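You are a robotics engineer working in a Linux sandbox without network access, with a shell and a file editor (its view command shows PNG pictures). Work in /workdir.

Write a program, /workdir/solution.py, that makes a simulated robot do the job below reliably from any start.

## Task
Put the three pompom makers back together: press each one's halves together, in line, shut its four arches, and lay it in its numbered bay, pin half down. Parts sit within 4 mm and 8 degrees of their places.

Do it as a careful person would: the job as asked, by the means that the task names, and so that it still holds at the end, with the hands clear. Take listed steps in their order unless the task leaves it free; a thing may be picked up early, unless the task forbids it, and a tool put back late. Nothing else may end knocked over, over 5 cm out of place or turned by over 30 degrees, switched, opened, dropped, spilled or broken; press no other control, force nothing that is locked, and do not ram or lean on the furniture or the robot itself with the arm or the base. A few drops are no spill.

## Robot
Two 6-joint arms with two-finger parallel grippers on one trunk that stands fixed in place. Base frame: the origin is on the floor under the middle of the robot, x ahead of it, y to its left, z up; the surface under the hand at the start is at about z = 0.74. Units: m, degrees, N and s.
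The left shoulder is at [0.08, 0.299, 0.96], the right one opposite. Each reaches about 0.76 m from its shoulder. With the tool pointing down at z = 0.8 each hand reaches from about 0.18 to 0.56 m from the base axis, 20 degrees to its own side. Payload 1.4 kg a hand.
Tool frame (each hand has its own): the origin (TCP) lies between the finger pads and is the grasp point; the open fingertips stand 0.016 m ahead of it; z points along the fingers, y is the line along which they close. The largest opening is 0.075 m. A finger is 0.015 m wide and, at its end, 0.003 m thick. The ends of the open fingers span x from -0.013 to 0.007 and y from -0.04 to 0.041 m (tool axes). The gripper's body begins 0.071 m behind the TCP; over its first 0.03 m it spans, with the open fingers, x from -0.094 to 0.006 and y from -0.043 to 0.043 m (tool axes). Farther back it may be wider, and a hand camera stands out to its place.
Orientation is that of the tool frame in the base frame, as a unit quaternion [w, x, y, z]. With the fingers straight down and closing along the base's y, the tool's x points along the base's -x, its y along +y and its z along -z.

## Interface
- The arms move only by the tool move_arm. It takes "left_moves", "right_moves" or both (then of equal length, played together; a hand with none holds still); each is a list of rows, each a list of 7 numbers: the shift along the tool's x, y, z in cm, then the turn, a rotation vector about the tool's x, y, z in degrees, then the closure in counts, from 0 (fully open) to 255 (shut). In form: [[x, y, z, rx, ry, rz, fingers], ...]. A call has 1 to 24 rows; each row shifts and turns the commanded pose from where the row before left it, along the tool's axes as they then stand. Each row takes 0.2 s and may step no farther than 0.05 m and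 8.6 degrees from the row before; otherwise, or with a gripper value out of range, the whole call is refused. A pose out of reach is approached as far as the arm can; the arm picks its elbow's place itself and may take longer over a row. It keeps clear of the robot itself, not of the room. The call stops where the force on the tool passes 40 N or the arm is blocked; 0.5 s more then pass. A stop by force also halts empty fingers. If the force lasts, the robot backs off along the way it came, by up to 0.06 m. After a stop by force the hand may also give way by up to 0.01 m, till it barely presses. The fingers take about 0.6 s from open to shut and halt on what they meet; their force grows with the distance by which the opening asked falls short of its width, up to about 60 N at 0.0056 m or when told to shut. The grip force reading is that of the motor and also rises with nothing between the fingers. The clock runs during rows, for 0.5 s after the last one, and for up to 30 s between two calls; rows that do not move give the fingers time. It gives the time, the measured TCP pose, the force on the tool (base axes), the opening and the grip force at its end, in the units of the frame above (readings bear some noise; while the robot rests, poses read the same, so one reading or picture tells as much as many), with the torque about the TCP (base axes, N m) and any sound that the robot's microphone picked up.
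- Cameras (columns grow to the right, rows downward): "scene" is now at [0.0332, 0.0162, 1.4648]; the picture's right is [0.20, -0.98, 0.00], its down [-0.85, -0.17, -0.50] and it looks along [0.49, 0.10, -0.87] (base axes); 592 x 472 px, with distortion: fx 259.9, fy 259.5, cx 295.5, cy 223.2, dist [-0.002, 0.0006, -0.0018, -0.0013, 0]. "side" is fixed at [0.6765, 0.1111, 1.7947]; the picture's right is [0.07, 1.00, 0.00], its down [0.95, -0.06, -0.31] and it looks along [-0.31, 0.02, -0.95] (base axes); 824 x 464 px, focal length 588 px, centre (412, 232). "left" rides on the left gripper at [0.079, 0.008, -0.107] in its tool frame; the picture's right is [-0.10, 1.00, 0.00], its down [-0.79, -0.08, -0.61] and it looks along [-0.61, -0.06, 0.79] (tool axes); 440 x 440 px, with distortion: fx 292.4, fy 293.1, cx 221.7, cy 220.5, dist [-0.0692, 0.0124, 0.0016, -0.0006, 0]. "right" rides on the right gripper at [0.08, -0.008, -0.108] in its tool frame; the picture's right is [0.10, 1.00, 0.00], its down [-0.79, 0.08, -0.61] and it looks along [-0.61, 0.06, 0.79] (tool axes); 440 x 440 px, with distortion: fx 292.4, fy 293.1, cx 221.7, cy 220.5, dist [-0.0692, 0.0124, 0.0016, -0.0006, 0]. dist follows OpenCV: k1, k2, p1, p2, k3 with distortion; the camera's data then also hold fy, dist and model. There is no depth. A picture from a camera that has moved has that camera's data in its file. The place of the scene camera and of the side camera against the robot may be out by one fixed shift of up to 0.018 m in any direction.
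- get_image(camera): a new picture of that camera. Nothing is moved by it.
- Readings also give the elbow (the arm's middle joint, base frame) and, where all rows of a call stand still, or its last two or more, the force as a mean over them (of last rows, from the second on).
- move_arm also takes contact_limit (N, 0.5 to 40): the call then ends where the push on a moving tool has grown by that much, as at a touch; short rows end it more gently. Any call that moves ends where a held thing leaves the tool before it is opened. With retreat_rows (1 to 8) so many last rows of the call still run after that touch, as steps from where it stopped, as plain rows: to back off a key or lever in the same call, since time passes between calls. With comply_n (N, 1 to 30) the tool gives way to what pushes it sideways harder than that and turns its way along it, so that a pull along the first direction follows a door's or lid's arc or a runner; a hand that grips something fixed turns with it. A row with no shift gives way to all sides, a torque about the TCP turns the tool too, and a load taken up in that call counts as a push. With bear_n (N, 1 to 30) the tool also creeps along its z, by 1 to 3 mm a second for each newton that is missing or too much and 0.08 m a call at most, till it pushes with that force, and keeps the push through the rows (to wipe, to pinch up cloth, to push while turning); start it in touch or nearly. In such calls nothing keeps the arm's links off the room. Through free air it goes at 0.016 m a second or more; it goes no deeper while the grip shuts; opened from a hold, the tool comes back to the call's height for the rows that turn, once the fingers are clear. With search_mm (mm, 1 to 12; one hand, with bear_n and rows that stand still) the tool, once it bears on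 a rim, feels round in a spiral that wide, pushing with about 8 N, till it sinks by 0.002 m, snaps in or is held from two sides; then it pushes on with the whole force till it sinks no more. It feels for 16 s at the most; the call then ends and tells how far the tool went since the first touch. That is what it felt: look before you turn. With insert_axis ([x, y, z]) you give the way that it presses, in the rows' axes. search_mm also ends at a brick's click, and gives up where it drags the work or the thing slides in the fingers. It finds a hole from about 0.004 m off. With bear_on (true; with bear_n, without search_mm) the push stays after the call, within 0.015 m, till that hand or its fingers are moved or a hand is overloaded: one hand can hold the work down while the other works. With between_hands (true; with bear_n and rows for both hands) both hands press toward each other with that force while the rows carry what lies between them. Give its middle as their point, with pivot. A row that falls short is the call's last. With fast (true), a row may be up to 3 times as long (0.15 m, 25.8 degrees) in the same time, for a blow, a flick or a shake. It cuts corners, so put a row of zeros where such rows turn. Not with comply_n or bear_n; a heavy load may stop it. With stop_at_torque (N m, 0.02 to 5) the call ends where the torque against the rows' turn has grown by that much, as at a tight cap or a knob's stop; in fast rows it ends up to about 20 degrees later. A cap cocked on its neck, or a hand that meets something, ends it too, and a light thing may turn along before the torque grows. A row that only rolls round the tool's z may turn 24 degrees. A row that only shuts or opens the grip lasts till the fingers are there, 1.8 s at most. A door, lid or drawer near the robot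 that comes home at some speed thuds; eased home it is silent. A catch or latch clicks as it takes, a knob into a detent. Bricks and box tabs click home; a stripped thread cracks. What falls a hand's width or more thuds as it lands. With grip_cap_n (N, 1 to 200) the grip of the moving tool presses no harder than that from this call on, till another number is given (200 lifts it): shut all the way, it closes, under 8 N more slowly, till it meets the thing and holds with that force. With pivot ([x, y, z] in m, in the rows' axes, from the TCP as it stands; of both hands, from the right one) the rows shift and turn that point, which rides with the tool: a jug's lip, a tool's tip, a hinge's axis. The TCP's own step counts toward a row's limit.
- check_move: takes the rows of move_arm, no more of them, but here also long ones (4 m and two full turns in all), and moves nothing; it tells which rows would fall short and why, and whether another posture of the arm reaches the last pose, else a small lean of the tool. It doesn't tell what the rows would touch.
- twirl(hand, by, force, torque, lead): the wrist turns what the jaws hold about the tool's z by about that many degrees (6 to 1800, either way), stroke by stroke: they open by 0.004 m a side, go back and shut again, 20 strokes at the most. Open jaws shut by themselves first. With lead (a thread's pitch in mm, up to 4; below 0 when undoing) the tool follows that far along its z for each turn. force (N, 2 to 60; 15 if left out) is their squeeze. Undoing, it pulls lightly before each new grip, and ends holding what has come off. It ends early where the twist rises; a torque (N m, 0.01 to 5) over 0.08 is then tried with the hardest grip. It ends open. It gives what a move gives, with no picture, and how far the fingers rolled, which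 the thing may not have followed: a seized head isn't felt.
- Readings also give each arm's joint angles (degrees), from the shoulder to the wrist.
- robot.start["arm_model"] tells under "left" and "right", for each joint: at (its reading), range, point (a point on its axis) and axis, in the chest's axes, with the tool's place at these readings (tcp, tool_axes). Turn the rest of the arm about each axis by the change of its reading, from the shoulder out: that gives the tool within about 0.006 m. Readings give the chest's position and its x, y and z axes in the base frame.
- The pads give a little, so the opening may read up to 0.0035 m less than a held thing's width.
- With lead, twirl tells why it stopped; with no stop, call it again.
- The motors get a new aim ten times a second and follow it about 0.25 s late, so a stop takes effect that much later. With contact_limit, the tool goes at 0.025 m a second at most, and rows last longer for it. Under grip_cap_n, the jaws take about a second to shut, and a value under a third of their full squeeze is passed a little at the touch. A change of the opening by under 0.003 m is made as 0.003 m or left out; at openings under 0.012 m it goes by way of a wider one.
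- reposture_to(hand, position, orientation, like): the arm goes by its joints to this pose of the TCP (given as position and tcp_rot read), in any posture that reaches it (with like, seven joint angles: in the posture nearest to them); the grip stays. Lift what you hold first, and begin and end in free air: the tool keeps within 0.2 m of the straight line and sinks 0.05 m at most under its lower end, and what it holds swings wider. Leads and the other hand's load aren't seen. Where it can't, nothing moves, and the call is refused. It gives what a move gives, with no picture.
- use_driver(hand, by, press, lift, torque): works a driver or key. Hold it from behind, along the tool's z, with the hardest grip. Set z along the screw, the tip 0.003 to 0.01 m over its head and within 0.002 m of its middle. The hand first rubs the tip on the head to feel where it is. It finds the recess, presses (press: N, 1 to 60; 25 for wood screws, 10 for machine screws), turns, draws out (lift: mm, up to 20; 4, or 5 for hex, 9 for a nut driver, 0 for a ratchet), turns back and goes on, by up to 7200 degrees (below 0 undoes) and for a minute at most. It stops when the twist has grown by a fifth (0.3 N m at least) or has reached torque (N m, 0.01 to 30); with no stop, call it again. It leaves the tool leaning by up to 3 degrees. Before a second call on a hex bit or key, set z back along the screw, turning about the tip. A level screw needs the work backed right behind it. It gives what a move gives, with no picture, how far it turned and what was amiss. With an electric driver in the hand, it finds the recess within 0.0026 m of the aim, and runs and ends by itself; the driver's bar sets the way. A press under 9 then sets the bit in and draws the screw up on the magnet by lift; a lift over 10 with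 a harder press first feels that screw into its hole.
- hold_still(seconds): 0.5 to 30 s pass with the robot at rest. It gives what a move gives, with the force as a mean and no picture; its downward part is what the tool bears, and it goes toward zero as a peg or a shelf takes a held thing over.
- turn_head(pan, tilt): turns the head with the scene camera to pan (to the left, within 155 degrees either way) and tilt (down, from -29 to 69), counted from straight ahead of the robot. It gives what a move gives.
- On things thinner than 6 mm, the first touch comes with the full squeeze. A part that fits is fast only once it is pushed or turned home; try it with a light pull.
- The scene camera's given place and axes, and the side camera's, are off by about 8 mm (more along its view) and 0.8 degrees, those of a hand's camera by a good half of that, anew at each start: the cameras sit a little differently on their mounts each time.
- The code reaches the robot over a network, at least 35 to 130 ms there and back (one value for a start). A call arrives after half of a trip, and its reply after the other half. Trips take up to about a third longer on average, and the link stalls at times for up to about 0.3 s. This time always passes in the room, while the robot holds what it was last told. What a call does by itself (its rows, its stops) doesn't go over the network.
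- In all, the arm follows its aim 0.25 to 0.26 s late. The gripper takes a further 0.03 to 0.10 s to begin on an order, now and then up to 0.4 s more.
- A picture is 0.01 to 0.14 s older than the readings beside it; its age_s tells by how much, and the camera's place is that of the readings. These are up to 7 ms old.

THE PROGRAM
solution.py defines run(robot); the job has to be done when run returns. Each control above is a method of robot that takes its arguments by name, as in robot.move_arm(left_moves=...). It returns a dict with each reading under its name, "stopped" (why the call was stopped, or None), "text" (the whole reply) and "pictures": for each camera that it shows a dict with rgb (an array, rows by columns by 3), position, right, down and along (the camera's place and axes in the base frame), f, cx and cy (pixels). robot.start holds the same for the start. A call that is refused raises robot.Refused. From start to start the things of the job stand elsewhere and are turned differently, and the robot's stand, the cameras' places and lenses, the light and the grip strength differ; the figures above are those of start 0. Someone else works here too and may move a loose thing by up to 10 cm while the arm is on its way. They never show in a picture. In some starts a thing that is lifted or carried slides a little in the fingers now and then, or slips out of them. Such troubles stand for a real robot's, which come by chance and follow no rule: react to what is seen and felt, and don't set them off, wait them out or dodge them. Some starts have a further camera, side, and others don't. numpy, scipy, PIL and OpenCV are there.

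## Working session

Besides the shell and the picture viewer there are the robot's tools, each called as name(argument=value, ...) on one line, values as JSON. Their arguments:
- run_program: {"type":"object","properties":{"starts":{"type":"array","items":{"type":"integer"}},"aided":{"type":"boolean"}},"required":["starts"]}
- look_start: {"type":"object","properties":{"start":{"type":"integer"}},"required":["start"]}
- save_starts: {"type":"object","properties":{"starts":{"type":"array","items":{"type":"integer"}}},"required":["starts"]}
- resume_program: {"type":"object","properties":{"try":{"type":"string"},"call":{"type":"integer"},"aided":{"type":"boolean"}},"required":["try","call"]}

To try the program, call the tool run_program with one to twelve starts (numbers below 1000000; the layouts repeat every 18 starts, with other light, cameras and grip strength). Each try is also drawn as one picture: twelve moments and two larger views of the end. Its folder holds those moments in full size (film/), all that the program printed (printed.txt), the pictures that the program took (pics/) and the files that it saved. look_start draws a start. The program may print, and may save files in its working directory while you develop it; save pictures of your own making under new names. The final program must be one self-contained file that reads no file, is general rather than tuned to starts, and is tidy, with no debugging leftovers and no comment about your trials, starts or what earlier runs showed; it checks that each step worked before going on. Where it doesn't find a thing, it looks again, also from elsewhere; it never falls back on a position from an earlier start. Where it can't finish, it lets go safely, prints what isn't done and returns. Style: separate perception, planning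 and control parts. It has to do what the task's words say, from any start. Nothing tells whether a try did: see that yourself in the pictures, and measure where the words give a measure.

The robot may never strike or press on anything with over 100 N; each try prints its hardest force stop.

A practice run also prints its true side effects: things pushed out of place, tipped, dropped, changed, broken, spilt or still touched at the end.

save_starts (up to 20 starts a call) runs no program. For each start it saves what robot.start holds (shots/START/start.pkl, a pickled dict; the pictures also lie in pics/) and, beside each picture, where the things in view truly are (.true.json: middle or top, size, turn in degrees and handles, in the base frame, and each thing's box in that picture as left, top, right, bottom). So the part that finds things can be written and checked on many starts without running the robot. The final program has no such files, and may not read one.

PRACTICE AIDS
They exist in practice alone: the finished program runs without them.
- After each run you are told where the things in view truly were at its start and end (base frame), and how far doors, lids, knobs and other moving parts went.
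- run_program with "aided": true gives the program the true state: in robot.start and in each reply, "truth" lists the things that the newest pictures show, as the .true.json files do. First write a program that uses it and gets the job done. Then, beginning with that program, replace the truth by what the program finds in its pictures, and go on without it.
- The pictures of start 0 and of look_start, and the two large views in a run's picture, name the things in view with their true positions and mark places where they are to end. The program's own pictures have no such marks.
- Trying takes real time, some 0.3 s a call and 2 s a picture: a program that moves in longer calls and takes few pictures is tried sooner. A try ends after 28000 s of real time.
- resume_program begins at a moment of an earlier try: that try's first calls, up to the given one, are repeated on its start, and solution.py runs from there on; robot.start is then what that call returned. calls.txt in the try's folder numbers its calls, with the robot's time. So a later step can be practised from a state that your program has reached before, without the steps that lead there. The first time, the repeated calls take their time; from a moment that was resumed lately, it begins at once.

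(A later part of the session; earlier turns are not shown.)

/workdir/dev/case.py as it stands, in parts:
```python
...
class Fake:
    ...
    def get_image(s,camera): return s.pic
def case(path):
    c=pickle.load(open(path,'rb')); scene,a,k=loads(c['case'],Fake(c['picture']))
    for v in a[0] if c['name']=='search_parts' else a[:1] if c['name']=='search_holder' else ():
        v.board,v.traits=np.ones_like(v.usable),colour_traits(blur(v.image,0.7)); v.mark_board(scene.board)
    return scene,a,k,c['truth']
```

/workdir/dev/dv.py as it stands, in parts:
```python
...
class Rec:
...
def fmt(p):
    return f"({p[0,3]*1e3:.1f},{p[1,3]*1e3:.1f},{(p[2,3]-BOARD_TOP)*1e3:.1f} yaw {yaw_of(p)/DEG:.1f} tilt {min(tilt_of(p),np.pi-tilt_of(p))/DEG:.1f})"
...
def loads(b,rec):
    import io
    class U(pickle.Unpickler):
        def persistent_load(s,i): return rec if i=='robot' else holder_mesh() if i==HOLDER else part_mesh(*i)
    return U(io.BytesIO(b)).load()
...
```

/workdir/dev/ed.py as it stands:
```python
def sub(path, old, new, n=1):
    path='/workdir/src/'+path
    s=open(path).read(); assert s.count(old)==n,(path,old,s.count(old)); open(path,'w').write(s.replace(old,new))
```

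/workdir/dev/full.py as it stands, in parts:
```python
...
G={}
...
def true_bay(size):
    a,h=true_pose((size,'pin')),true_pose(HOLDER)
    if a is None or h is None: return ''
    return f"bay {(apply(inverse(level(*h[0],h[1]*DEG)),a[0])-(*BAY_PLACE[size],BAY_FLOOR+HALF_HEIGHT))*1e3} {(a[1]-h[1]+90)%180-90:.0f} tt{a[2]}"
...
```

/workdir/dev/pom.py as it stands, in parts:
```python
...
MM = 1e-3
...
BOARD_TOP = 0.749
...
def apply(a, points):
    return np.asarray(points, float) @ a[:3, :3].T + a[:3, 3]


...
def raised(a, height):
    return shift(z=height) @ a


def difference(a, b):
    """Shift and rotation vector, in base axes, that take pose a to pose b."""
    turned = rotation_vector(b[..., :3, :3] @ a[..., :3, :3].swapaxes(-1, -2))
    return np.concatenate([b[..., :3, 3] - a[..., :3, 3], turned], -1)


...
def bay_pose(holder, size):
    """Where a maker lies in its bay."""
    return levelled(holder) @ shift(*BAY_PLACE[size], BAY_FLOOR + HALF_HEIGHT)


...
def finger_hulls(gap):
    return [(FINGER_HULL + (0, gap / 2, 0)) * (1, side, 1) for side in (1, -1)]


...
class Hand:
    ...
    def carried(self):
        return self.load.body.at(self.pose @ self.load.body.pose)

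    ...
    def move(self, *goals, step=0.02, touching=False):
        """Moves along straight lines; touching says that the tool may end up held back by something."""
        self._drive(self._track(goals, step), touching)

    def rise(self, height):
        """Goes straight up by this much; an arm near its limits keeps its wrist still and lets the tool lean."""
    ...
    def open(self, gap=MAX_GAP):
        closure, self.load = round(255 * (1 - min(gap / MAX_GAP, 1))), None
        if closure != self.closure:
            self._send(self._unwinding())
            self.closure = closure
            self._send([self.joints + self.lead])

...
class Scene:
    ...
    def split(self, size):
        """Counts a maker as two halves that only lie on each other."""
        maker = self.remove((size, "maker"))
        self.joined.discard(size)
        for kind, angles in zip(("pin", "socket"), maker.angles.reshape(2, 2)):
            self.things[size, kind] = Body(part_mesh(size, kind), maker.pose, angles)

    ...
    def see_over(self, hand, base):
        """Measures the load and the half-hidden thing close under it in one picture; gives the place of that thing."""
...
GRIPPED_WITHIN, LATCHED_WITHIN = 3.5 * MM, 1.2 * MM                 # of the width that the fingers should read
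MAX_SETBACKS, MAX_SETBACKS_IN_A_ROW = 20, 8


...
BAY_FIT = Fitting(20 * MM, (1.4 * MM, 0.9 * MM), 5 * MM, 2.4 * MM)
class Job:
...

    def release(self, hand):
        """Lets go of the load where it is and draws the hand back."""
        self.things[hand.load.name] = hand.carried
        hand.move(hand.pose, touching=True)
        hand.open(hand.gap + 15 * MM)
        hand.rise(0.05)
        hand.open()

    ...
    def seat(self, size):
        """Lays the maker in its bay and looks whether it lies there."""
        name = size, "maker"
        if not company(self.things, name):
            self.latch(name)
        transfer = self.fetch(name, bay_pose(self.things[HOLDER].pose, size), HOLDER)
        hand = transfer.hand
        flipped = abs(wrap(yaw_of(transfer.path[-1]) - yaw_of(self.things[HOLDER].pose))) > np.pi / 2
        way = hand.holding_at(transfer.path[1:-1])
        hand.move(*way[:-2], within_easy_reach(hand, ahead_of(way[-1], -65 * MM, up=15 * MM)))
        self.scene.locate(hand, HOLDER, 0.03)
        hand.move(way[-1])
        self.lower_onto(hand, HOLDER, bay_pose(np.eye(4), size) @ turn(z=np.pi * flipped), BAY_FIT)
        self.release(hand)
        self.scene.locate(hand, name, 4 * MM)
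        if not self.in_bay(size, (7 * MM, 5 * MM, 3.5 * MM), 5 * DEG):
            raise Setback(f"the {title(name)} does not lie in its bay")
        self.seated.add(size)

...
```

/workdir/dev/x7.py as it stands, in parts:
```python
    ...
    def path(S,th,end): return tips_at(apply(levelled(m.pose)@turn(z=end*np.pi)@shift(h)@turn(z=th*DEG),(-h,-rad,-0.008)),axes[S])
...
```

View /workdir/runs/050_start1024/film.png

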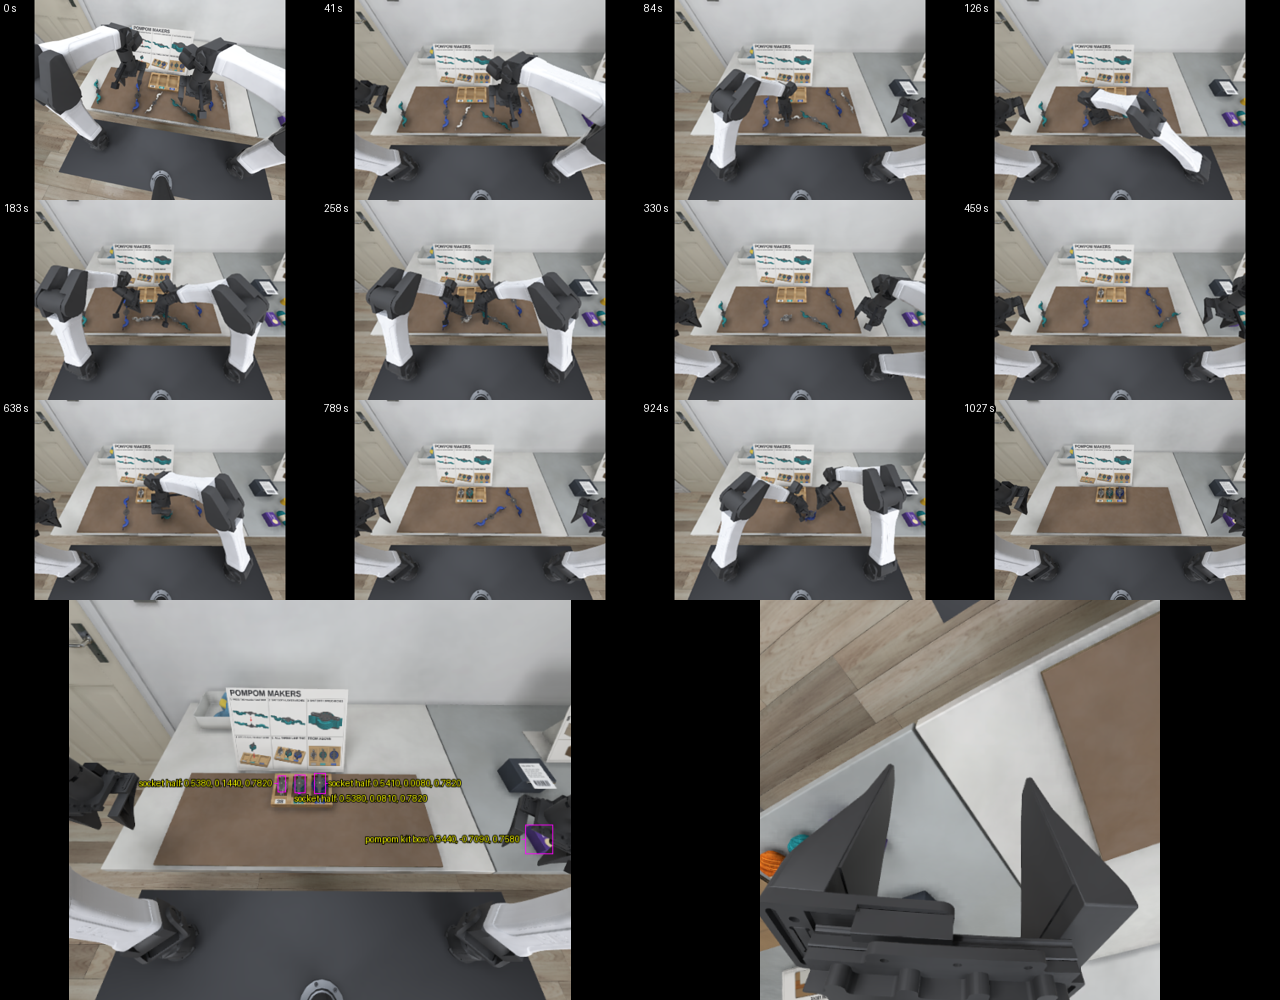

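```bash
cd /workdir; for r in 037_start157 030_start143 034_start168 038_start127; do echo == $r; awk '/ROUTE m38/{f=1} f{print} /SEATED/{if(f){exit}}' runs/$r/log.txt | grep -E "ROUTE|over|lowered|SEATED|locate" | tail -9 | cut -c1-220; done; python - <<'EOF'
import pickle,glob,sys
sys.path.insert(0,'/workdir/dev')
for r,lo,hi in (('037_start157',140,170),('030_start143',150,192)):
    for f in sorted(glob.glob(f'/workdir/runs/{r}/c[0-9]*.pkl')):
        n=int(f.split('/')[-1][1:4])
        if lo<=n<=hi:
            t=pickle.load(open(f,'rb'))['truth']; print(r,f.split('/')[-1],t['maker holder']['centre'],t['maker holder']['yaw'],t['pin half38']['centre'])
EOF
```

```text
== 037_start157
#131 t=251 ROUTE m38 (4.2s) left cost 3.0 pitch 35 head -28 True (389.7,94.7,16.0 yaw -67.3 tilt 1.0) -> (587.6,-7.4,23.6 yaw -0.1 tilt 0.0)
#134 t=259  locate l m38 (1.1s) 0.76[0.5 -0.9 0.8 | 1.6 0.4 5.0] -> (390.0,93.7,16.7 yaw -62.3 tilt 0.6) [ 1. -1.  0.  0.] lm1 chi 0.6/0.0 err [5.31 0.68 0.7 ] -0 tt0
#136 t=261  locate l m38 (1.0s) 0.77[-1.1 -1.2 -0.9 | 0.4 -0.0 -0.3] -> (388.9,92.2,15.9 yaw -62.5 tilt 0.8) [-0. -1.  0. -0.] lm2 chi 0.8/0.2 err [ 4.22 -0.78 -0.09] -1 tt0
#150 t=278  locate l H (1.9s) 0.92[6.2 -3.2 -0.8 | 0.2 0.1 -0.2] 0.78[0.8 -0.4 -0.3 | 0.4 -0.3 0.5] -> (585.3,-84.1,-0.3 yaw -0.5 tilt 0.2) [] lm5 chi 0.5/0.6 err [ 5.34 -1.1  -0.27] -0 tt0
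#153 t=282  over (4.5s) [[0.87, 0.78], [0.74, 0.78], [0.87, 0.76]] rel [-4.4 -4.3 18.5 | 0.3 0.1 -0.3] true bay [-4.   -4.67 18.  ] 0 tt0
#158 t=289  over (6.9s) [[0.86, 0.79], [0.76, 0.78], [0.86, 0.77]] rel [-0.2 0.3 18.9 | 1.5 -1.0 0.9] true bay [ 1.  0. 18.] 1 tt1
#159 t=296  lowered (29.5s) (596.4,-5.6,25.5 yaw 0.8 tilt 1.9) (585.3,-84.1,-0.3 yaw -0.5 tilt 0.2) [-1.8, 0.4, 4.3] ''
#164 t=301  locate l m38 (7.0s) 0.72[1.0 -4.5 0.7 | -1.2 1.2 0.5] 0.85[1.3 -0.3 2.4 | -0.2 -0.4 0.2] ; 0.72[1.5 -4.8 0.5 | -1.0 0.9 0.9] 0.86[1.0 0.3 2.7 | -0.1 -0.3 0.3] -> (597.1,-9.9,24.0 yaw 1.7 tilt 0.5) [ 1. -0.  0
#164 t=301 SEATED 38 (93.1s) [2.3 -0.6 0.5 | 0.5 -0.1 1.9] bay [1. 1. 1.] 1 tt0 [0.0, 0.0, 0.0, 0.0] [0. 0. 1. 1.]
== 030_start143
#145 t=289  locate r m38 (1.0s) 0.76[-1.6 2.0 -0.5 | -0.0 0.0 0.3] -> (432.5,-64.3,17.5 yaw -67.4 tilt 0.3) [-1. -0. -1.  4.] lm2 chi 0.8/0.2 err [-3.2  -0.29  1.45] 2 tt0
#147 t=291  locate r m38 (1.9s) 0.71[1.0 -1.2 0.1 | -0.1 -0.3 0.0] ; 0.64[16.8 -13.5 -4.8 | -1.4 -6.2 -5.0] ; 0.71[0.9 -1.1 0.1 | -0.1 -0.3 0.0] -> (433.7,-65.3,17.3 yaw -67.4 tilt 0.2) [-1.  1. -1.  4.] lm3 chi 0.7/0.2 
#158 t=305  locate r m38 (2.3s) 0.73[-1.6 1.0 0.4 | 0.2 -0.4 0.2] ; 0.64[13.3 -10.6 -3.9 | -1.2 -6.4 -4.8] ; 0.73[-1.6 1.1 0.4 | 0.2 -0.4 0.2] -> (432.3,-64.3,17.5 yaw -67.3 tilt 0.6) [-1.  1. -1.  0.] lm1 chi 0.9/0.0 er
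#167 t=320  locate r H (2.3s) 0.82[-3.2 6.0 -0.1 | 0.0 -0.0 1.3] 0.72[0.3 0.4 -0.3 | 0.1 0.4 0.6] -> (630.9,-132.5,-0.1 yaw 0.4 tilt 0.2) [] lm3 chi 0.3/0.3 err [ 0.87  0.54 -0.08] 0 tt0
#170 t=324  over (5.4s) [[0.79, 0.73], [0.79, 0.66]] rel [1.2 -1.3 18.9 | -0.3 -0.0 -0.3] true bay [ 2.  0. 18.] -2 tt1
#175 t=332  over (5.2s) [[0.77, 0.73], [0.77, 0.67]] rel [1.0 0.4 20.9 | -0.1 0.2 -0.2] true bay [ 2.    1.67 20.  ] -1 tt1
#176 t=339  lowered (25.0s) (640.6,-56.5,25.3 yaw 0.3 tilt 0.3) (630.9,-132.5,-0.1 yaw 0.4 tilt 0.2) [-6.0, -2.7, 3.2] ''
#181 t=346  locate r m38 (4.4s) 0.71[3.3 5.0 0.1 | 0.9 -0.7 -1.2] 0.78[-0.5 3.6 2.7 | -0.3 -0.2 0.1] ; 0.52[-3.7 0.3 3.6 | -0.3 1.5 1.8] 0.76[-0.3 3.6 2.6 | -0.2 -0.3 0.1] -> (643.4,-52.1,24.3 yaw -0.8 tilt 0.8) [ 0. -5.
#181 t=346 SEATED 38 FAILED (73.1s) [5.3 3.3 -0.4 | 0.7 -0.4 -1.3] bay [2. 2. 1.] -1 tt0 [0.0, 0.0, 0.0, 0.0] [0. 0. 1. 0.]
== 034_start168
#132 t=275  locate r m38 (1.2s) 0.80[-1.8 0.6 -0.1 | 0.3 -0.0 1.3] -> (371.7,17.3,16.3 yaw -63.6 tilt 0.3) [-0.  2.  0. -0.] lm1 chi 0.4/0.0 err [11.68 -1.67  0.26] 0 tt0
#145 t=290  locate r H (3.2s) 0.83[2.9 5.6 1.1 | 0.1 0.0 1.4] 0.82[0.2 0.1 -0.2 | 0.3 0.2 0.5] -> (541.4,-85.1,0.2 yaw -0.3 tilt 0.2) [] lm5 chi 0.5/0.3 err [11.37 -2.06  0.24] -0 tt0
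#148 t=295  over (5.0s) [[0.76, 0.81], [0.75, 0.81]] rel [4.6 -2.2 26.7 | 0.4 -0.9 -0.0] true bay [ 5.   -1.67 27.  ] -1 tt2
#153 t=302  over (3.9s) [[0.77, 0.83], [0.77, 0.83]] rel [-2.1 0.4 18.4 | 1.3 0.4 0.9] true bay [-2.  1. 18.] 0 tt1
#155 t=306  over (5.3s) [[0.77, 0.82], [0.77, 0.82]] rel [-0.7 0.9 19.4 | 1.2 0.0 0.8] true bay [-1.  2. 19.] 0 tt2
#157 t=311  over (5.9s) [[0.77, 0.82], [0.77, 0.82]] rel [-0.2 0.5 19.5 | 1.0 -0.1 0.7] true bay [ 0.  1. 19.] 0 tt1
#158 t=318  lowered (46.5s) (549.5,-8.5,23.6 yaw 0.4 tilt 1.0) (541.4,-85.1,0.2 yaw -0.3 tilt 0.2) [-1.3, -1.1, 3.8] ''
#163 t=323  locate r m38 (3.1s) 0.76[3.2 -0.0 0.1 | -0.5 -0.3 -1.1] 0.77[-0.1 0.1 0.2 | -0.3 -0.5 -0.3] -> (552.4,-8.5,23.4 yaw -0.7 tilt 0.7) [ 0. -0.  1.  0.] -- err [13.43 -0.54 -0.61] -1 tt0
#163 t=323 SEATED 38 (95.2s) [1.7 2.6 0.2 | 0.5 -0.4 -0.2] bay [0. 2. 1.] 0 tt0 [0.0, 0.0, 0.0, 0.0] [0. 0. 1. 0.]
== 038_start127
#137 t=265  locate r m38 (1.0s) 0.82[-0.4 -1.9 0.5 | -0.2 -0.6 3.2] -> (367.6,-20.4,16.2 yaw -64.0 tilt 0.5) [-0. -1. -0. -4.] lm1 chi 0.6/0.0 err [ 6.25 -0.43  0.21] 1 tt0
#139 t=267  locate r m38 (1.1s) 0.76[1.9 -0.3 0.3 | 0.1 0.6 -0.2] -> (369.4,-20.8,16.4 yaw -64.2 tilt 0.5) [-0. -1.  0. -1.] lm2 chi 0.5/0.6 err [ 8.08 -0.8   0.41] 1 tt0
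#148 t=279  locate r H (2.1s) 0.83[3.9 -1.1 1.3 | -0.3 -0.2 0.2] 0.83[0.2 -0.1 -1.2 | 0.7 -0.7 4.0] -> (536.6,-81.3,0.6 yaw -0.2 tilt 0.0) [] lm5 chi 0.5/0.4 err [6.64 1.7  0.55] -0 tt0
#151 t=284  over (5.1s) [[0.73, 0.85], [0.56, 0.85], [0.73, 0.85]] rel [4.0 0.3 23.9 | 0.3 -0.2 -0.2] true bay [ 3.  1. 24.] -1 tt2
#156 t=291  over (5.1s) [[0.76, 0.84], [0.7, 0.84], [0.76, 0.84]] rel [-2.2 0.7 19.1 | 0.8 1.2 0.4] true bay [-3.  2. 19.] 0 tt0
#160 t=299  over (6.2s) [[0.76, 0.84], [0.71, 0.84], [0.76, 0.84]] rel [0.1 0.6 19.9 | 0.5 0.5 0.0] true bay [ 0.    1.33 20.  ] 0 tt1
#161 t=306  lowered (40.2s) (544.0,-4.3,23.6 yaw 0.1 tilt 0.7) (536.6,-81.3,0.6 yaw -0.2 tilt 0.0) [0.3, -0.1, 3.8] ''
#166 t=312  locate r m38 (3.4s) 0.77[1.3 -1.2 0.5 | 0.2 -0.5 -0.6] 0.78[-0.6 0.7 -0.4 | -0.3 0.2 0.2] -> (545.6,-5.4,24.2 yaw -0.4 tilt 0.8) [-0. -1. -0. -1.] -- err [6.6  3.24 0.24] 1 tt0
#166 t=312 SEATED 38 (83.3s) [0.3 1.1 1.0 | 0.8 -0.1 -0.5] bay [0.   1.33 1.  ] -1 tt0 [0.0, 0.0, 0.0, 0.0] [0. 0. 1. 1.]
037_start157 c148_see_load.pkl [0.58, -0.083, 0.759] -90.0 [0.381, 0.093, 0.798]
037_start157 c150_locate.pkl [0.58, -0.083, 0.759] -90.0 [0.527, 0.024, 0.813]
037_start157 c153_see_over.pkl [0.58, -0.083, 0.759] -90.0 [0.585, -0.014, 0.787]
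037_start157 c158_see_over.pkl [0.58, -0.083, 0.759] -90.0 [0.59, -0.009, 0.787]
037_start157 c164_locate.pkl [0.58, -0.086, 0.759] -90.0 [0.59, -0.011, 0.77]
037_start157 c166_search_holder.pkl [0.58, -0.086, 0.759] -90.0 [0.59, -0.011, 0.77]
037_start157 c168_search_holder.pkl [0.58, -0.086, 0.759] -90.0 [0.59, -0.011, 0.77]
030_start143 c158_locate.pkl [0.63, -0.133, 0.759] -90.0 [0.435, -0.065, 0.762]
030_start143 c165_see_load.pkl [0.63, -0.133, 0.759] -90.0 [0.433, -0.066, 0.792]
030_start143 c167_locate.pkl [0.63, -0.133, 0.759] -90.0 [0.586, -0.094, 0.812]
030_start143 c170_see_over.pkl [0.63, -0.133, 0.759] -90.0 [0.641, -0.059, 0.787]
030_start143 c175_see_over.pkl [0.63, -0.133, 0.759] -90.0 [0.641, -0.057, 0.789]
030_start143 c181_locate.pkl [0.63, -0.13, 0.759] -90.0 [0.641, -0.054, 0.77]
030_start143 c189_search_holder.pkl [0.63, -0.13, 0.759] -90.0 [0.641, -0.054, 0.77]
030_start143 c191_search_holder.pkl [0.63, -0.13, 0.759] -90.0 [0.641, -0.054, 0.77]
```

```bash
cd /workdir; cat > dev/e21.py <<'EOF'
"""Which step of the seating moves the holder."""
from dv import *
import full
CASE=open('/workdir/tmp/case.txt').read().split()
def run(robot):
    rec=Rec(robot); full.G['robot']=rec; full.G['log']=open('log.txt','w')
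    c=pickle.load(open(CASE[0],'rb')); scene,(hand,base),k=loads(c['case'],rec)
    size=hand.load.name[0]
    def tell(tag):
        rec.get_image(camera=hand.side); t=rec.truth
        tips=np.concatenate([apply(hand.pose,h[h[:,2]>0]) for h in finger_hulls(hand.gap)])
        print(tag,'holder',t['maker holder']['centre'],t['maker holder']['yaw'],'maker',t[f'pin half{size}']['centre'],t[f'pin half{size}']['tilt'],full.true_bay(size),'tool',fmt(hand.pose),'gap',round(hand.gap*1e3,1),'lowest tip',round((tips[:,2].min()-BOARD_TOP)*1e3,1),rec.last[hand.side+'_contact_force'])
    home=bay_pose(scene.see_over(hand,base),size); offset=difference(home,hand.carried.pose); print(offset[:3]*1e3)
    tell('hover')
    hand.move(raised(hand.pose,-offset[2]-BAY_FIT.beyond),step=2*MM,touching=True); tell('down')
    hand.move(hand.pose,touching=True); tell('eased')
    hand.open(hand.gap+15*MM); tell('opened')
    hand.rise(0.05); tell('risen')
EOF
echo /workdir/runs/037_start157/c158_see_over.pkl > tmp/case.txt
cat > solution.py <<'EOF'
import sys; sys.path.insert(0,'/workdir/dev')
from e21 import run
EOF
```

```text
(no output)
```

resume_program(try="037_start157", call=157, aided=true)

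```text
start 157: the program ran to its end; ended at 300 s after 10 calls; force stops 0; side effects: none; picture: runs/051_start157/film.png
truly, at the start (base frame, m): pin half middle [0.395, 0.044, 0.762], turned 74.0 degrees; pin half middle [0.462, 0.344, 0.762], turned -24.0 degrees; pin half middle [0.535, 0.219, 0.762], turned -171.0 degrees; socket half middle [0.402, -0.489, 0.757], turned -144.0 degrees; socket half middle [0.438, -0.133, 0.757], turned -73.0 degrees; socket half middle [0.516, -0.415, 0.757], turned -57.0 degrees; white first upper arch middle [0.357, -0.52, 0.754], turned to 166.0 degrees (shut 0.0, open 180.0); white second upper arch middle [0.446, -0.455, 0.754], turned to 171.0 degrees (shut 0.0, open 180.0); white first lower arch middle [0.409, 0.097, 0.76], turned to 172.0 degrees (shut 0.0, open 180.0); white second lower arch middle [0.379, -0.009, 0.76], turned to 168.0 degrees (shut 0.0, open 180.0); blue second upper arch middle [0.472, -0.353, 0.754], turned to 169.0 degrees (shut 0.0, open 180.0); blue first lower arch middle [0.46, 0.206, 0.761], turned to 168.0 degrees (shut 0.0, open 180.0); teal second upper arch middle [0.417, -0.071, 0.754], turned to 170.0 degrees (shut 0.0, open 180.0); blue first upper arch middle [0.56, -0.476, 0.754], turned to 170.0 degrees (shut 0.0, open 180.0); teal first upper arch middle [0.458, -0.195, 0.754], turned to 168.0 degrees (shut 0.0, open 180.0); work board middle [0.486, -0.08, 0.744], turned -90.0 degrees
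truly, at the end (base frame, m): pin half middle [0.59, -0.011, 0.77], turned -179.0 degrees; pin half middle [0.462, 0.344, 0.762], turned -24.0 degrees; pin half middle [0.535, 0.219, 0.762], turned -171.0 degrees; socket half middle [0.59, -0.011, 0.782], turned 2.0 degrees; socket half middle [0.438, -0.133, 0.757], turned -73.0 degrees; socket half middle [0.516, -0.415, 0.757], turned -57.0 degrees; white second upper arch middle [0.587, -0.006, 0.779], turned to 0.0 degrees (shut 0.0, open 180.0); white first upper arch middle [0.594, -0.017, 0.779], turned to 0.0 degrees (shut 0.0, open 180.0); white first lower arch middle [0.587, -0.006, 0.768], turned to 0.0 degrees (shut 0.0, open 180.0); white second lower arch middle [0.594, -0.017, 0.768], turned to 0.0 degrees (shut 0.0, open 180.0); maker holder middle [0.58, -0.086, 0.759], turned -90.0 degrees; work board middle [0.486, -0.08, 0.744], turned -90.0 degrees; teal second upper arch middle [0.417, -0.071, 0.754], turned to 170.0 degrees (shut 0.0, open 180.0); leaflet middle [0.807, -0.106, 0.873], turned -85.0 degrees; teal first upper arch middle [0.458, -0.195, 0.754], turned to 168.0 degrees (shut 0.0, open 180.0); blue second lower arch middle [0.609, 0.234, 0.761], turned to 170.0 degrees (shut 0.0, open 180.0)
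truly, parts that move: white first upper arch turns from 0 (shut) to 180 (open) degrees: 166 at the start, -0 to 166 on the way, 0 at the end; white second upper arch turns from 0 (shut) to 180 (open) degrees: 171 at the start, 0 to 171 on the way, 0 at the end; white first lower arch turns from 0 (shut) to 180 (open) degrees: 172 at the start, -0 to 172 on the way, 0 at the end; white second lower arch turns from 0 (shut) to 180 (open) degrees: 168 at the start, -0 to 168 on the way, 0 at the end; blue second upper arch turns from 0 (shut) to 180 (open) degrees: 169 at the start, 169 to 169 on the way, 169 at the end; blue first lower arch turns from 0 (shut) to 180 (open) degrees: 168 at the start, 168 to 168 on the way, 168 at the end; teal second upper arch turns from 0 (shut) to 180 (open) degrees: 170 at the start, 170 to 170 on the way, 170 at the end; blue first upper arch turns from 0 (shut) to 180 (open) degrees: 170 at the start, 170 to 170 on the way, 170 at the end
[-0.14  0.26 18.89]
hover holder [0.58, -0.083, 0.759] -90.0 maker [0.59, -0.009, 0.787] 1 bay [ 1.    0.33 18.  ] 1 tt1 tool (591.1,-3.8,55.9 yaw 151.7 tilt 35.7) gap 38.4 lowest tip 37.4 [-3.2, 2.6, -0.4]
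down holder [0.58, -0.083, 0.759] -90.0 maker [0.589, -0.008, 0.77] 1 bay [0.   0.67 1.  ] 1 tt1 tool (590.7,-3.3,38.5 yaw 151.8 tilt 35.9) gap 38.4 lowest tip 20.0 [-0.3, -0.6, 3.0]
eased holder [0.58, -0.083, 0.759] -90.0 maker [0.59, -0.009, 0.77] 1 bay [1.   0.33 1.  ] 1 tt1 tool (591.8,-3.9,39.4 yaw 151.8 tilt 36.3) gap 38.4 lowest tip 20.9 [2.9, -2.5, 1.8]
opened holder [0.58, -0.086, 0.759] -90.0 maker [0.59, -0.011, 0.77] 0 bay [1.   0.67 1.  ] 1 tt0 tool (593.2,-1.9,39.7 yaw 151.5 tilt 36.4) gap 53.6 lowest tip 20.8 [1.8, -1.0, 0.7]
risen holder [0.58, -0.086, 0.759] -90.0 maker [0.59, -0.011, 0.77] 0 bay [1.   0.67 1.  ] 1 tt0 tool (592.1,-0.8,81.3 yaw 151.6 tilt 35.7) gap 53.6 lowest tip 62.3 [-0.5, -0.1, -2.7]
```

```bash
cd /workdir; cp tmp/sol_044.py solution.py; python - <<'EOF'
import re
for r,ns in (('037_start157',range(156,164)),('030_start143',range(174,181))):
    t=open(f'runs/{r}/calls_full.txt').read(); side='left' if '157' in r else 'right'
    calls={int(m[1]):m[2] for m in re.finditer(r'#(\d+) (.*?)(?=\n#\d+ |\Z)',t,re.S)}
    for n in ns:
        c=calls[n]
        if 'get_image' in c: print(n,'image'); continue
        g=lambda k: re.search(side+k+r': (.*)',c)[1]
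        print(n,re.search(r'\{.*?\}',c)[0],g('_position'),g('_joint angles'),g('_contact_force'),g('_finger_gap'))
EOF
```

```text
156 {'left_moves': 1} [0.5871, -0.0029, 0.802] [30.1, 65.5, 0.0, 48.5, 31.7, 92.0, 5.4] [0.2, 0.9, -0.4] 0.0384
157 {'left_moves': 1} [0.5872, -0.0023, 0.8015] [30.0, 65.5, 0.0, 48.4, 31.8, 92.2, 5.3] [-3.8, 2.7, -0.6] 0.0384
158 image
159 {'left_moves': 12} [0.5869, -0.0018, 0.7839] [30.0, 66.4, 0.0, 50.9, 28.2, 92.2, 5.3] [-1.8, 0.4, 4.3] 0.0384
160 {'left_moves': 3} [0.5874, -0.0021, 0.7853] [30.0, 66.3, 0.0, 50.9, 28.2, 92.2, 5.3] [-1.2, -0.3, -0.1] 0.0384
161 {'left_moves': 1} [0.5889, -0.0004, 0.7846] [29.9, 66.2, 0.0, 51.3, 27.6, 92.6, 5.3] [1.6, -0.8, 1.3] 0.0534
162 {'left_moves': 6} [0.588, 0.0005, 0.8262] [29.9, 63.9, 0.0, 45.9, 35.9, 92.6, 5.3] [-1.1, 0.4, -1.3] 0.0536
163 {'left_moves': 1} [0.588, 0.0003, 0.8325] [29.9, 63.2, 0.0, 45.9, 36.3, 92.5, 5.2] [-2.3, 1.0, -2.6] 0.0745
174 {'right_moves': 1} [0.6349, -0.0633, 0.801] [21.4, 61.0, 0.0, 61.7, 14.1, 85.0, -4.7] [-6.6, -2.9, 0.0] 0.0384
175 image
176 {'right_moves': 13} [0.6354, -0.0626, 0.7812] [21.4, 63.2, 0.0, 62.2, 11.4, 85.0, -4.7] [-6.0, -2.7, 3.2] 0.0384
177 {'right_moves': 3} [0.6353, -0.0622, 0.7817] [21.5, 63.2, 0.0, 62.0, 11.7, 85.0, -4.7] [-7.1, -3.5, 1.3] 0.0384
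178 {'right_moves': 1} [0.6364, -0.0637, 0.7823] [21.3, 63.1, 0.0, 62.0, 11.6, 85.3, -4.7] [0.2, -0.2, -0.4] 0.0534
179 {'right_moves': 6} [0.6362, -0.0644, 0.8219] [21.3, 60.0, 0.0, 58.2, 19.3, 85.0, -4.7] [4.0, 1.4, -3.0] 0.0534
180 {'right_moves': 1} [0.6365, -0.0644, 0.8229] [21.3, 59.9, 0.0, 58.3, 19.2, 85.1, -4.7] [-0.7, 0.0, 0.0] 0.075
```

```bash
cd /workdir; python - <<'EOF'
import sys; sys.path.insert(0,'dev')
from ed import sub
sub('src/8_job.py','''    def release(self, hand):
        """Lets go of the load where it is and draws the hand back."""
        self.things[hand.load.name] = hand.carried
        hand.move(hand.pose, touching=True)
        hand.open(hand.gap + 15 * MM)
''','''    def release(self, hand, spread=15 * MM):
        """Lets go of the load where it is, spreading the fingers by this much, and draws the hand back."""
        self.things[hand.load.name] = hand.carried
        hand.move(hand.pose, touching=True)
        hand.open(hand.gap + spread)
''')
sub('src/8_job.py','''BAY_FIT)
        self.release(hand)
''','''BAY_FIT)
        self.release(hand, SPREAD_IN_BAY)
''')
sub('src/8_job.py','''MAX_SETBACKS, MAX_SETBACKS_IN_A_ROW = 20, 8
''','''SPREAD_IN_BAY = 5 * MM                                              # wider fingers could push against the bay's walls
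MAX_SETBACKS, MAX_SETBACKS_IN_A_ROW = 20, 8
''')
EOF
cat dev/ed.py; python dev/build.py; diff dev/pom.py tmp/sol_044.py; sed -i 's/hand.open(hand.gap+15\*MM)/hand.open(hand.gap+SPREAD_IN_BAY)/' dev/e21.py
cat > solution.py <<'EOF'
import sys; sys.path.insert(0,'/workdir/dev')
from e21 import run
EOF
```

```text
def sub(path, old, new, n=1):
    path='/workdir/src/'+path
    s=open(path).read(); assert s.count(old)==n,(path,old,s.count(old)); open(path,'w').write(s.replace(old,new))Traceback (most recent call last):
  File "<stdin>", line 3, in <module>
  File "/workdir/dev/ed.py", line 3, in sub
    s=open(path).read(); assert s.count(old)==n,(path,old,s.count(old)); open(path,'w').write(s.replace(old,new))
      ~~~~^^^^^^
FileNotFoundError: [Errno 2] No such file or directory: '/workdir/src/src/8_job.py'
```

```bash
cd /workdir; python - <<'EOF'
import sys; sys.path.insert(0,'dev')
from ed import sub
sub('8_job.py','''    def release(self, hand):
        """Lets go of the load where it is and draws the hand back."""
        self.things[hand.load.name] = hand.carried
        hand.move(hand.pose, touching=True)
        hand.open(hand.gap + 15 * MM)
''','''    def release(self, hand, spread=15 * MM):
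        """Lets go of the load where it is, spreading the fingers by this much, and draws the hand back."""
        self.things[hand.load.name] = hand.carried
        hand.move(hand.pose, touching=True)
        hand.open(hand.gap + spread)
''')
sub('8_job.py','''BAY_FIT)
        self.release(hand)
''','''BAY_FIT)
        self.release(hand, SPREAD_IN_BAY)
''')
sub('8_job.py','''MAX_SETBACKS, MAX_SETBACKS_IN_A_ROW = 20, 8
''','''SPREAD_IN_BAY = 5 * MM                                              # wider fingers could push against the bay's walls
MAX_SETBACKS, MAX_SETBACKS_IN_A_ROW = 20, 8
''')
EOF
python dev/build.py; diff dev/pom.py tmp/sol_044.py; grep -n SPREAD_IN dev/e21.py; cat solution.py
```

```text
1946d1945
< SPREAD_IN_BAY = 5 * MM                                              # wider fingers could push against the bay's walls
2046,2047c2045,2046
<     def release(self, hand, spread=15 * MM):
<         """Lets go of the load where it is, spreading the fingers by this much, and draws the hand back."""
---
>     def release(self, hand):
>         """Lets go of the load where it is and draws the hand back."""
2050c2049
<         hand.open(hand.gap + spread)
---
>         hand.open(hand.gap + 15 * MM)
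2219c2218
<         self.release(hand, SPREAD_IN_BAY)
---
>         self.release(hand)
17:    hand.open(hand.gap+SPREAD_IN_BAY); tell('opened')
import sys; sys.path.insert(0,'/workdir/dev')
from e21 import run
```

resume_program(try="037_start157", call=157, aided=true)

```text
start 157: the program ran to its end; ended at 301 s after 10 calls; force stops 0; side effects: none; picture: runs/052_start157/film.png
truly, at the start (base frame, m): pin half middle [0.395, 0.044, 0.762], turned 74.0 degrees; pin half middle [0.462, 0.344, 0.762], turned -24.0 degrees; pin half middle [0.535, 0.219, 0.762], turned -171.0 degrees; socket half middle [0.402, -0.489, 0.757], turned -144.0 degrees; socket half middle [0.438, -0.133, 0.757], turned -73.0 degrees; socket half middle [0.516, -0.415, 0.757], turned -57.0 degrees; white first upper arch middle [0.357, -0.52, 0.754], turned to 166.0 degrees (shut 0.0, open 180.0); white second upper arch middle [0.446, -0.455, 0.754], turned to 171.0 degrees (shut 0.0, open 180.0); white first lower arch middle [0.409, 0.097, 0.76], turned to 172.0 degrees (shut 0.0, open 180.0); white second lower arch middle [0.379, -0.009, 0.76], turned to 168.0 degrees (shut 0.0, open 180.0); blue second upper arch middle [0.472, -0.353, 0.754], turned to 169.0 degrees (shut 0.0, open 180.0); blue first lower arch middle [0.46, 0.206, 0.761], turned to 168.0 degrees (shut 0.0, open 180.0); teal second upper arch middle [0.417, -0.071, 0.754], turned to 170.0 degrees (shut 0.0, open 180.0); blue first upper arch middle [0.56, -0.476, 0.754], turned to 170.0 degrees (shut 0.0, open 180.0); teal first upper arch middle [0.458, -0.195, 0.754], turned to 168.0 degrees (shut 0.0, open 180.0); work board middle [0.486, -0.08, 0.744], turned -90.0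 degrees
truly, at the end (base frame, m): pin half middle [0.59, -0.009, 0.77], turned -179.0 degrees; pin half middle [0.462, 0.344, 0.762], turned -24.0 degrees; pin half middle [0.535, 0.219, 0.762], turned -171.0 degrees; socket half middle [0.59, -0.009, 0.782], turned 2.0 degrees; socket half middle [0.438, -0.133, 0.757], turned -73.0 degrees; socket half middle [0.516, -0.415, 0.757], turned -57.0 degrees; white second upper arch middle [0.587, -0.003, 0.779], turned to 0.0 degrees (shut 0.0, open 180.0); white first upper arch middle [0.594, -0.014, 0.779], turned to 0.0 degrees (shut 0.0, open 180.0); white first lower arch middle [0.587, -0.003, 0.768], turned to 0.0 degrees (shut 0.0, open 180.0); white second lower arch middle [0.594, -0.014, 0.768], turned to 0.0 degrees (shut 0.0, open 180.0); maker holder middle [0.58, -0.084, 0.759], turned -90.0 degrees; work board middle [0.486, -0.08, 0.744], turned -90.0 degrees; teal second upper arch middle [0.417, -0.071, 0.754], turned to 170.0 degrees (shut 0.0, open 180.0); leaflet middle [0.807, -0.106, 0.873], turned -85.0 degrees; teal first upper arch middle [0.458, -0.195, 0.754], turned to 168.0 degrees (shut 0.0, open 180.0); blue second lower arch middle [0.609, 0.234, 0.761], turned to 170.0 degrees (shut 0.0, open 180.0)
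truly, parts that move: white first upper arch turns from 0 (shut) to 180 (open) degrees: 166 at the start, -0 to 166 on the way, 0 at the end; white second upper arch turns from 0 (shut) to 180 (open) degrees: 171 at the start, -0 to 171 on the way, 0 at the end; white first lower arch turns from 0 (shut) to 180 (open) degrees: 172 at the start, -0 to 172 on the way, 0 at the end; white second lower arch turns from 0 (shut) to 180 (open) degrees: 168 at the start, -0 to 168 on the way, 0 at the end; blue second upper arch turns from 0 (shut) to 180 (open) degrees: 169 at the start, 169 to 169 on the way, 169 at the end; blue first lower arch turns from 0 (shut) to 180 (open) degrees: 168 at the start, 168 to 168 on the way, 168 at the end; teal second upper arch turns from 0 (shut) to 180 (open) degrees: 170 at the start, 170 to 170 on the way, 170 at the end; blue first upper arch turns from 0 (shut) to 180 (open) degrees: 170 at the start, 170 to 170 on the way, 170 at the end
[-0.14  0.25 18.9 ]
hover holder [0.58, -0.083, 0.759] -90.0 maker [0.59, -0.009, 0.787] 1 bay [ 1.    0.33 18.  ] 1 tt1 tool (591.1,-3.8,55.9 yaw 151.7 tilt 35.7) gap 38.4 lowest tip 37.4 [-3.2, 2.6, -0.4]
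down holder [0.58, -0.083, 0.759] -90.0 maker [0.589, -0.008, 0.77] 1 bay [0.   0.67 1.  ] 1 tt1 tool (590.6,-3.4,38.2 yaw 151.8 tilt 35.8) gap 38.4 lowest tip 19.8 [-2.9, 1.1, 3.1]
eased holder [0.58, -0.083, 0.759] -90.0 maker [0.59, -0.009, 0.77] 1 bay [1.   0.33 1.  ] 1 tt1 tool (591.2,-4.2,39.2 yaw 151.7 tilt 36.1) gap 38.4 lowest tip 20.7 [-0.8, -0.2, 2.1]
opened holder [0.58, -0.084, 0.759] -90.0 maker [0.591, -0.009, 0.77] 0 bay [2.   1.33 1.  ] 1 tt0 tool (592.8,-2.9,39.2 yaw 151.6 tilt 36.5) gap 43.5 lowest tip 20.6 [3.5, -2.0, 0.6]
risen holder [0.58, -0.084, 0.759] -90.0 maker [0.59, -0.009, 0.77] 0 bay [1.   1.33 1.  ] 1 tt0 tool (591.2,-1.2,81.0 yaw 151.7 tilt 35.8) gap 43.5 lowest tip 62.3 [-3.7, 1.9, -1.7]
```

```bash
cd /workdir; cp dev/pom.py solution.py; cp dev/pom.py tmp/sol_053.py; python -c "import ast;ast.parse(open('solution.py').read())"; grep -n "^import\|^from\|open(" solution.py | grep -v "hand.open\|def open\|self.open" ; ls runs | grep -E "start11[01][0-9]$"
```

```text
7:from dataclasses import dataclass, replace
8:from functools import lru_cache
9:from itertools import islice, product
11:import cv2
12:import numpy as np
13:from scipy import sparse
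14:from scipy.spatial import cKDTree
15:from scipy.spatial.transform import Rotation
```

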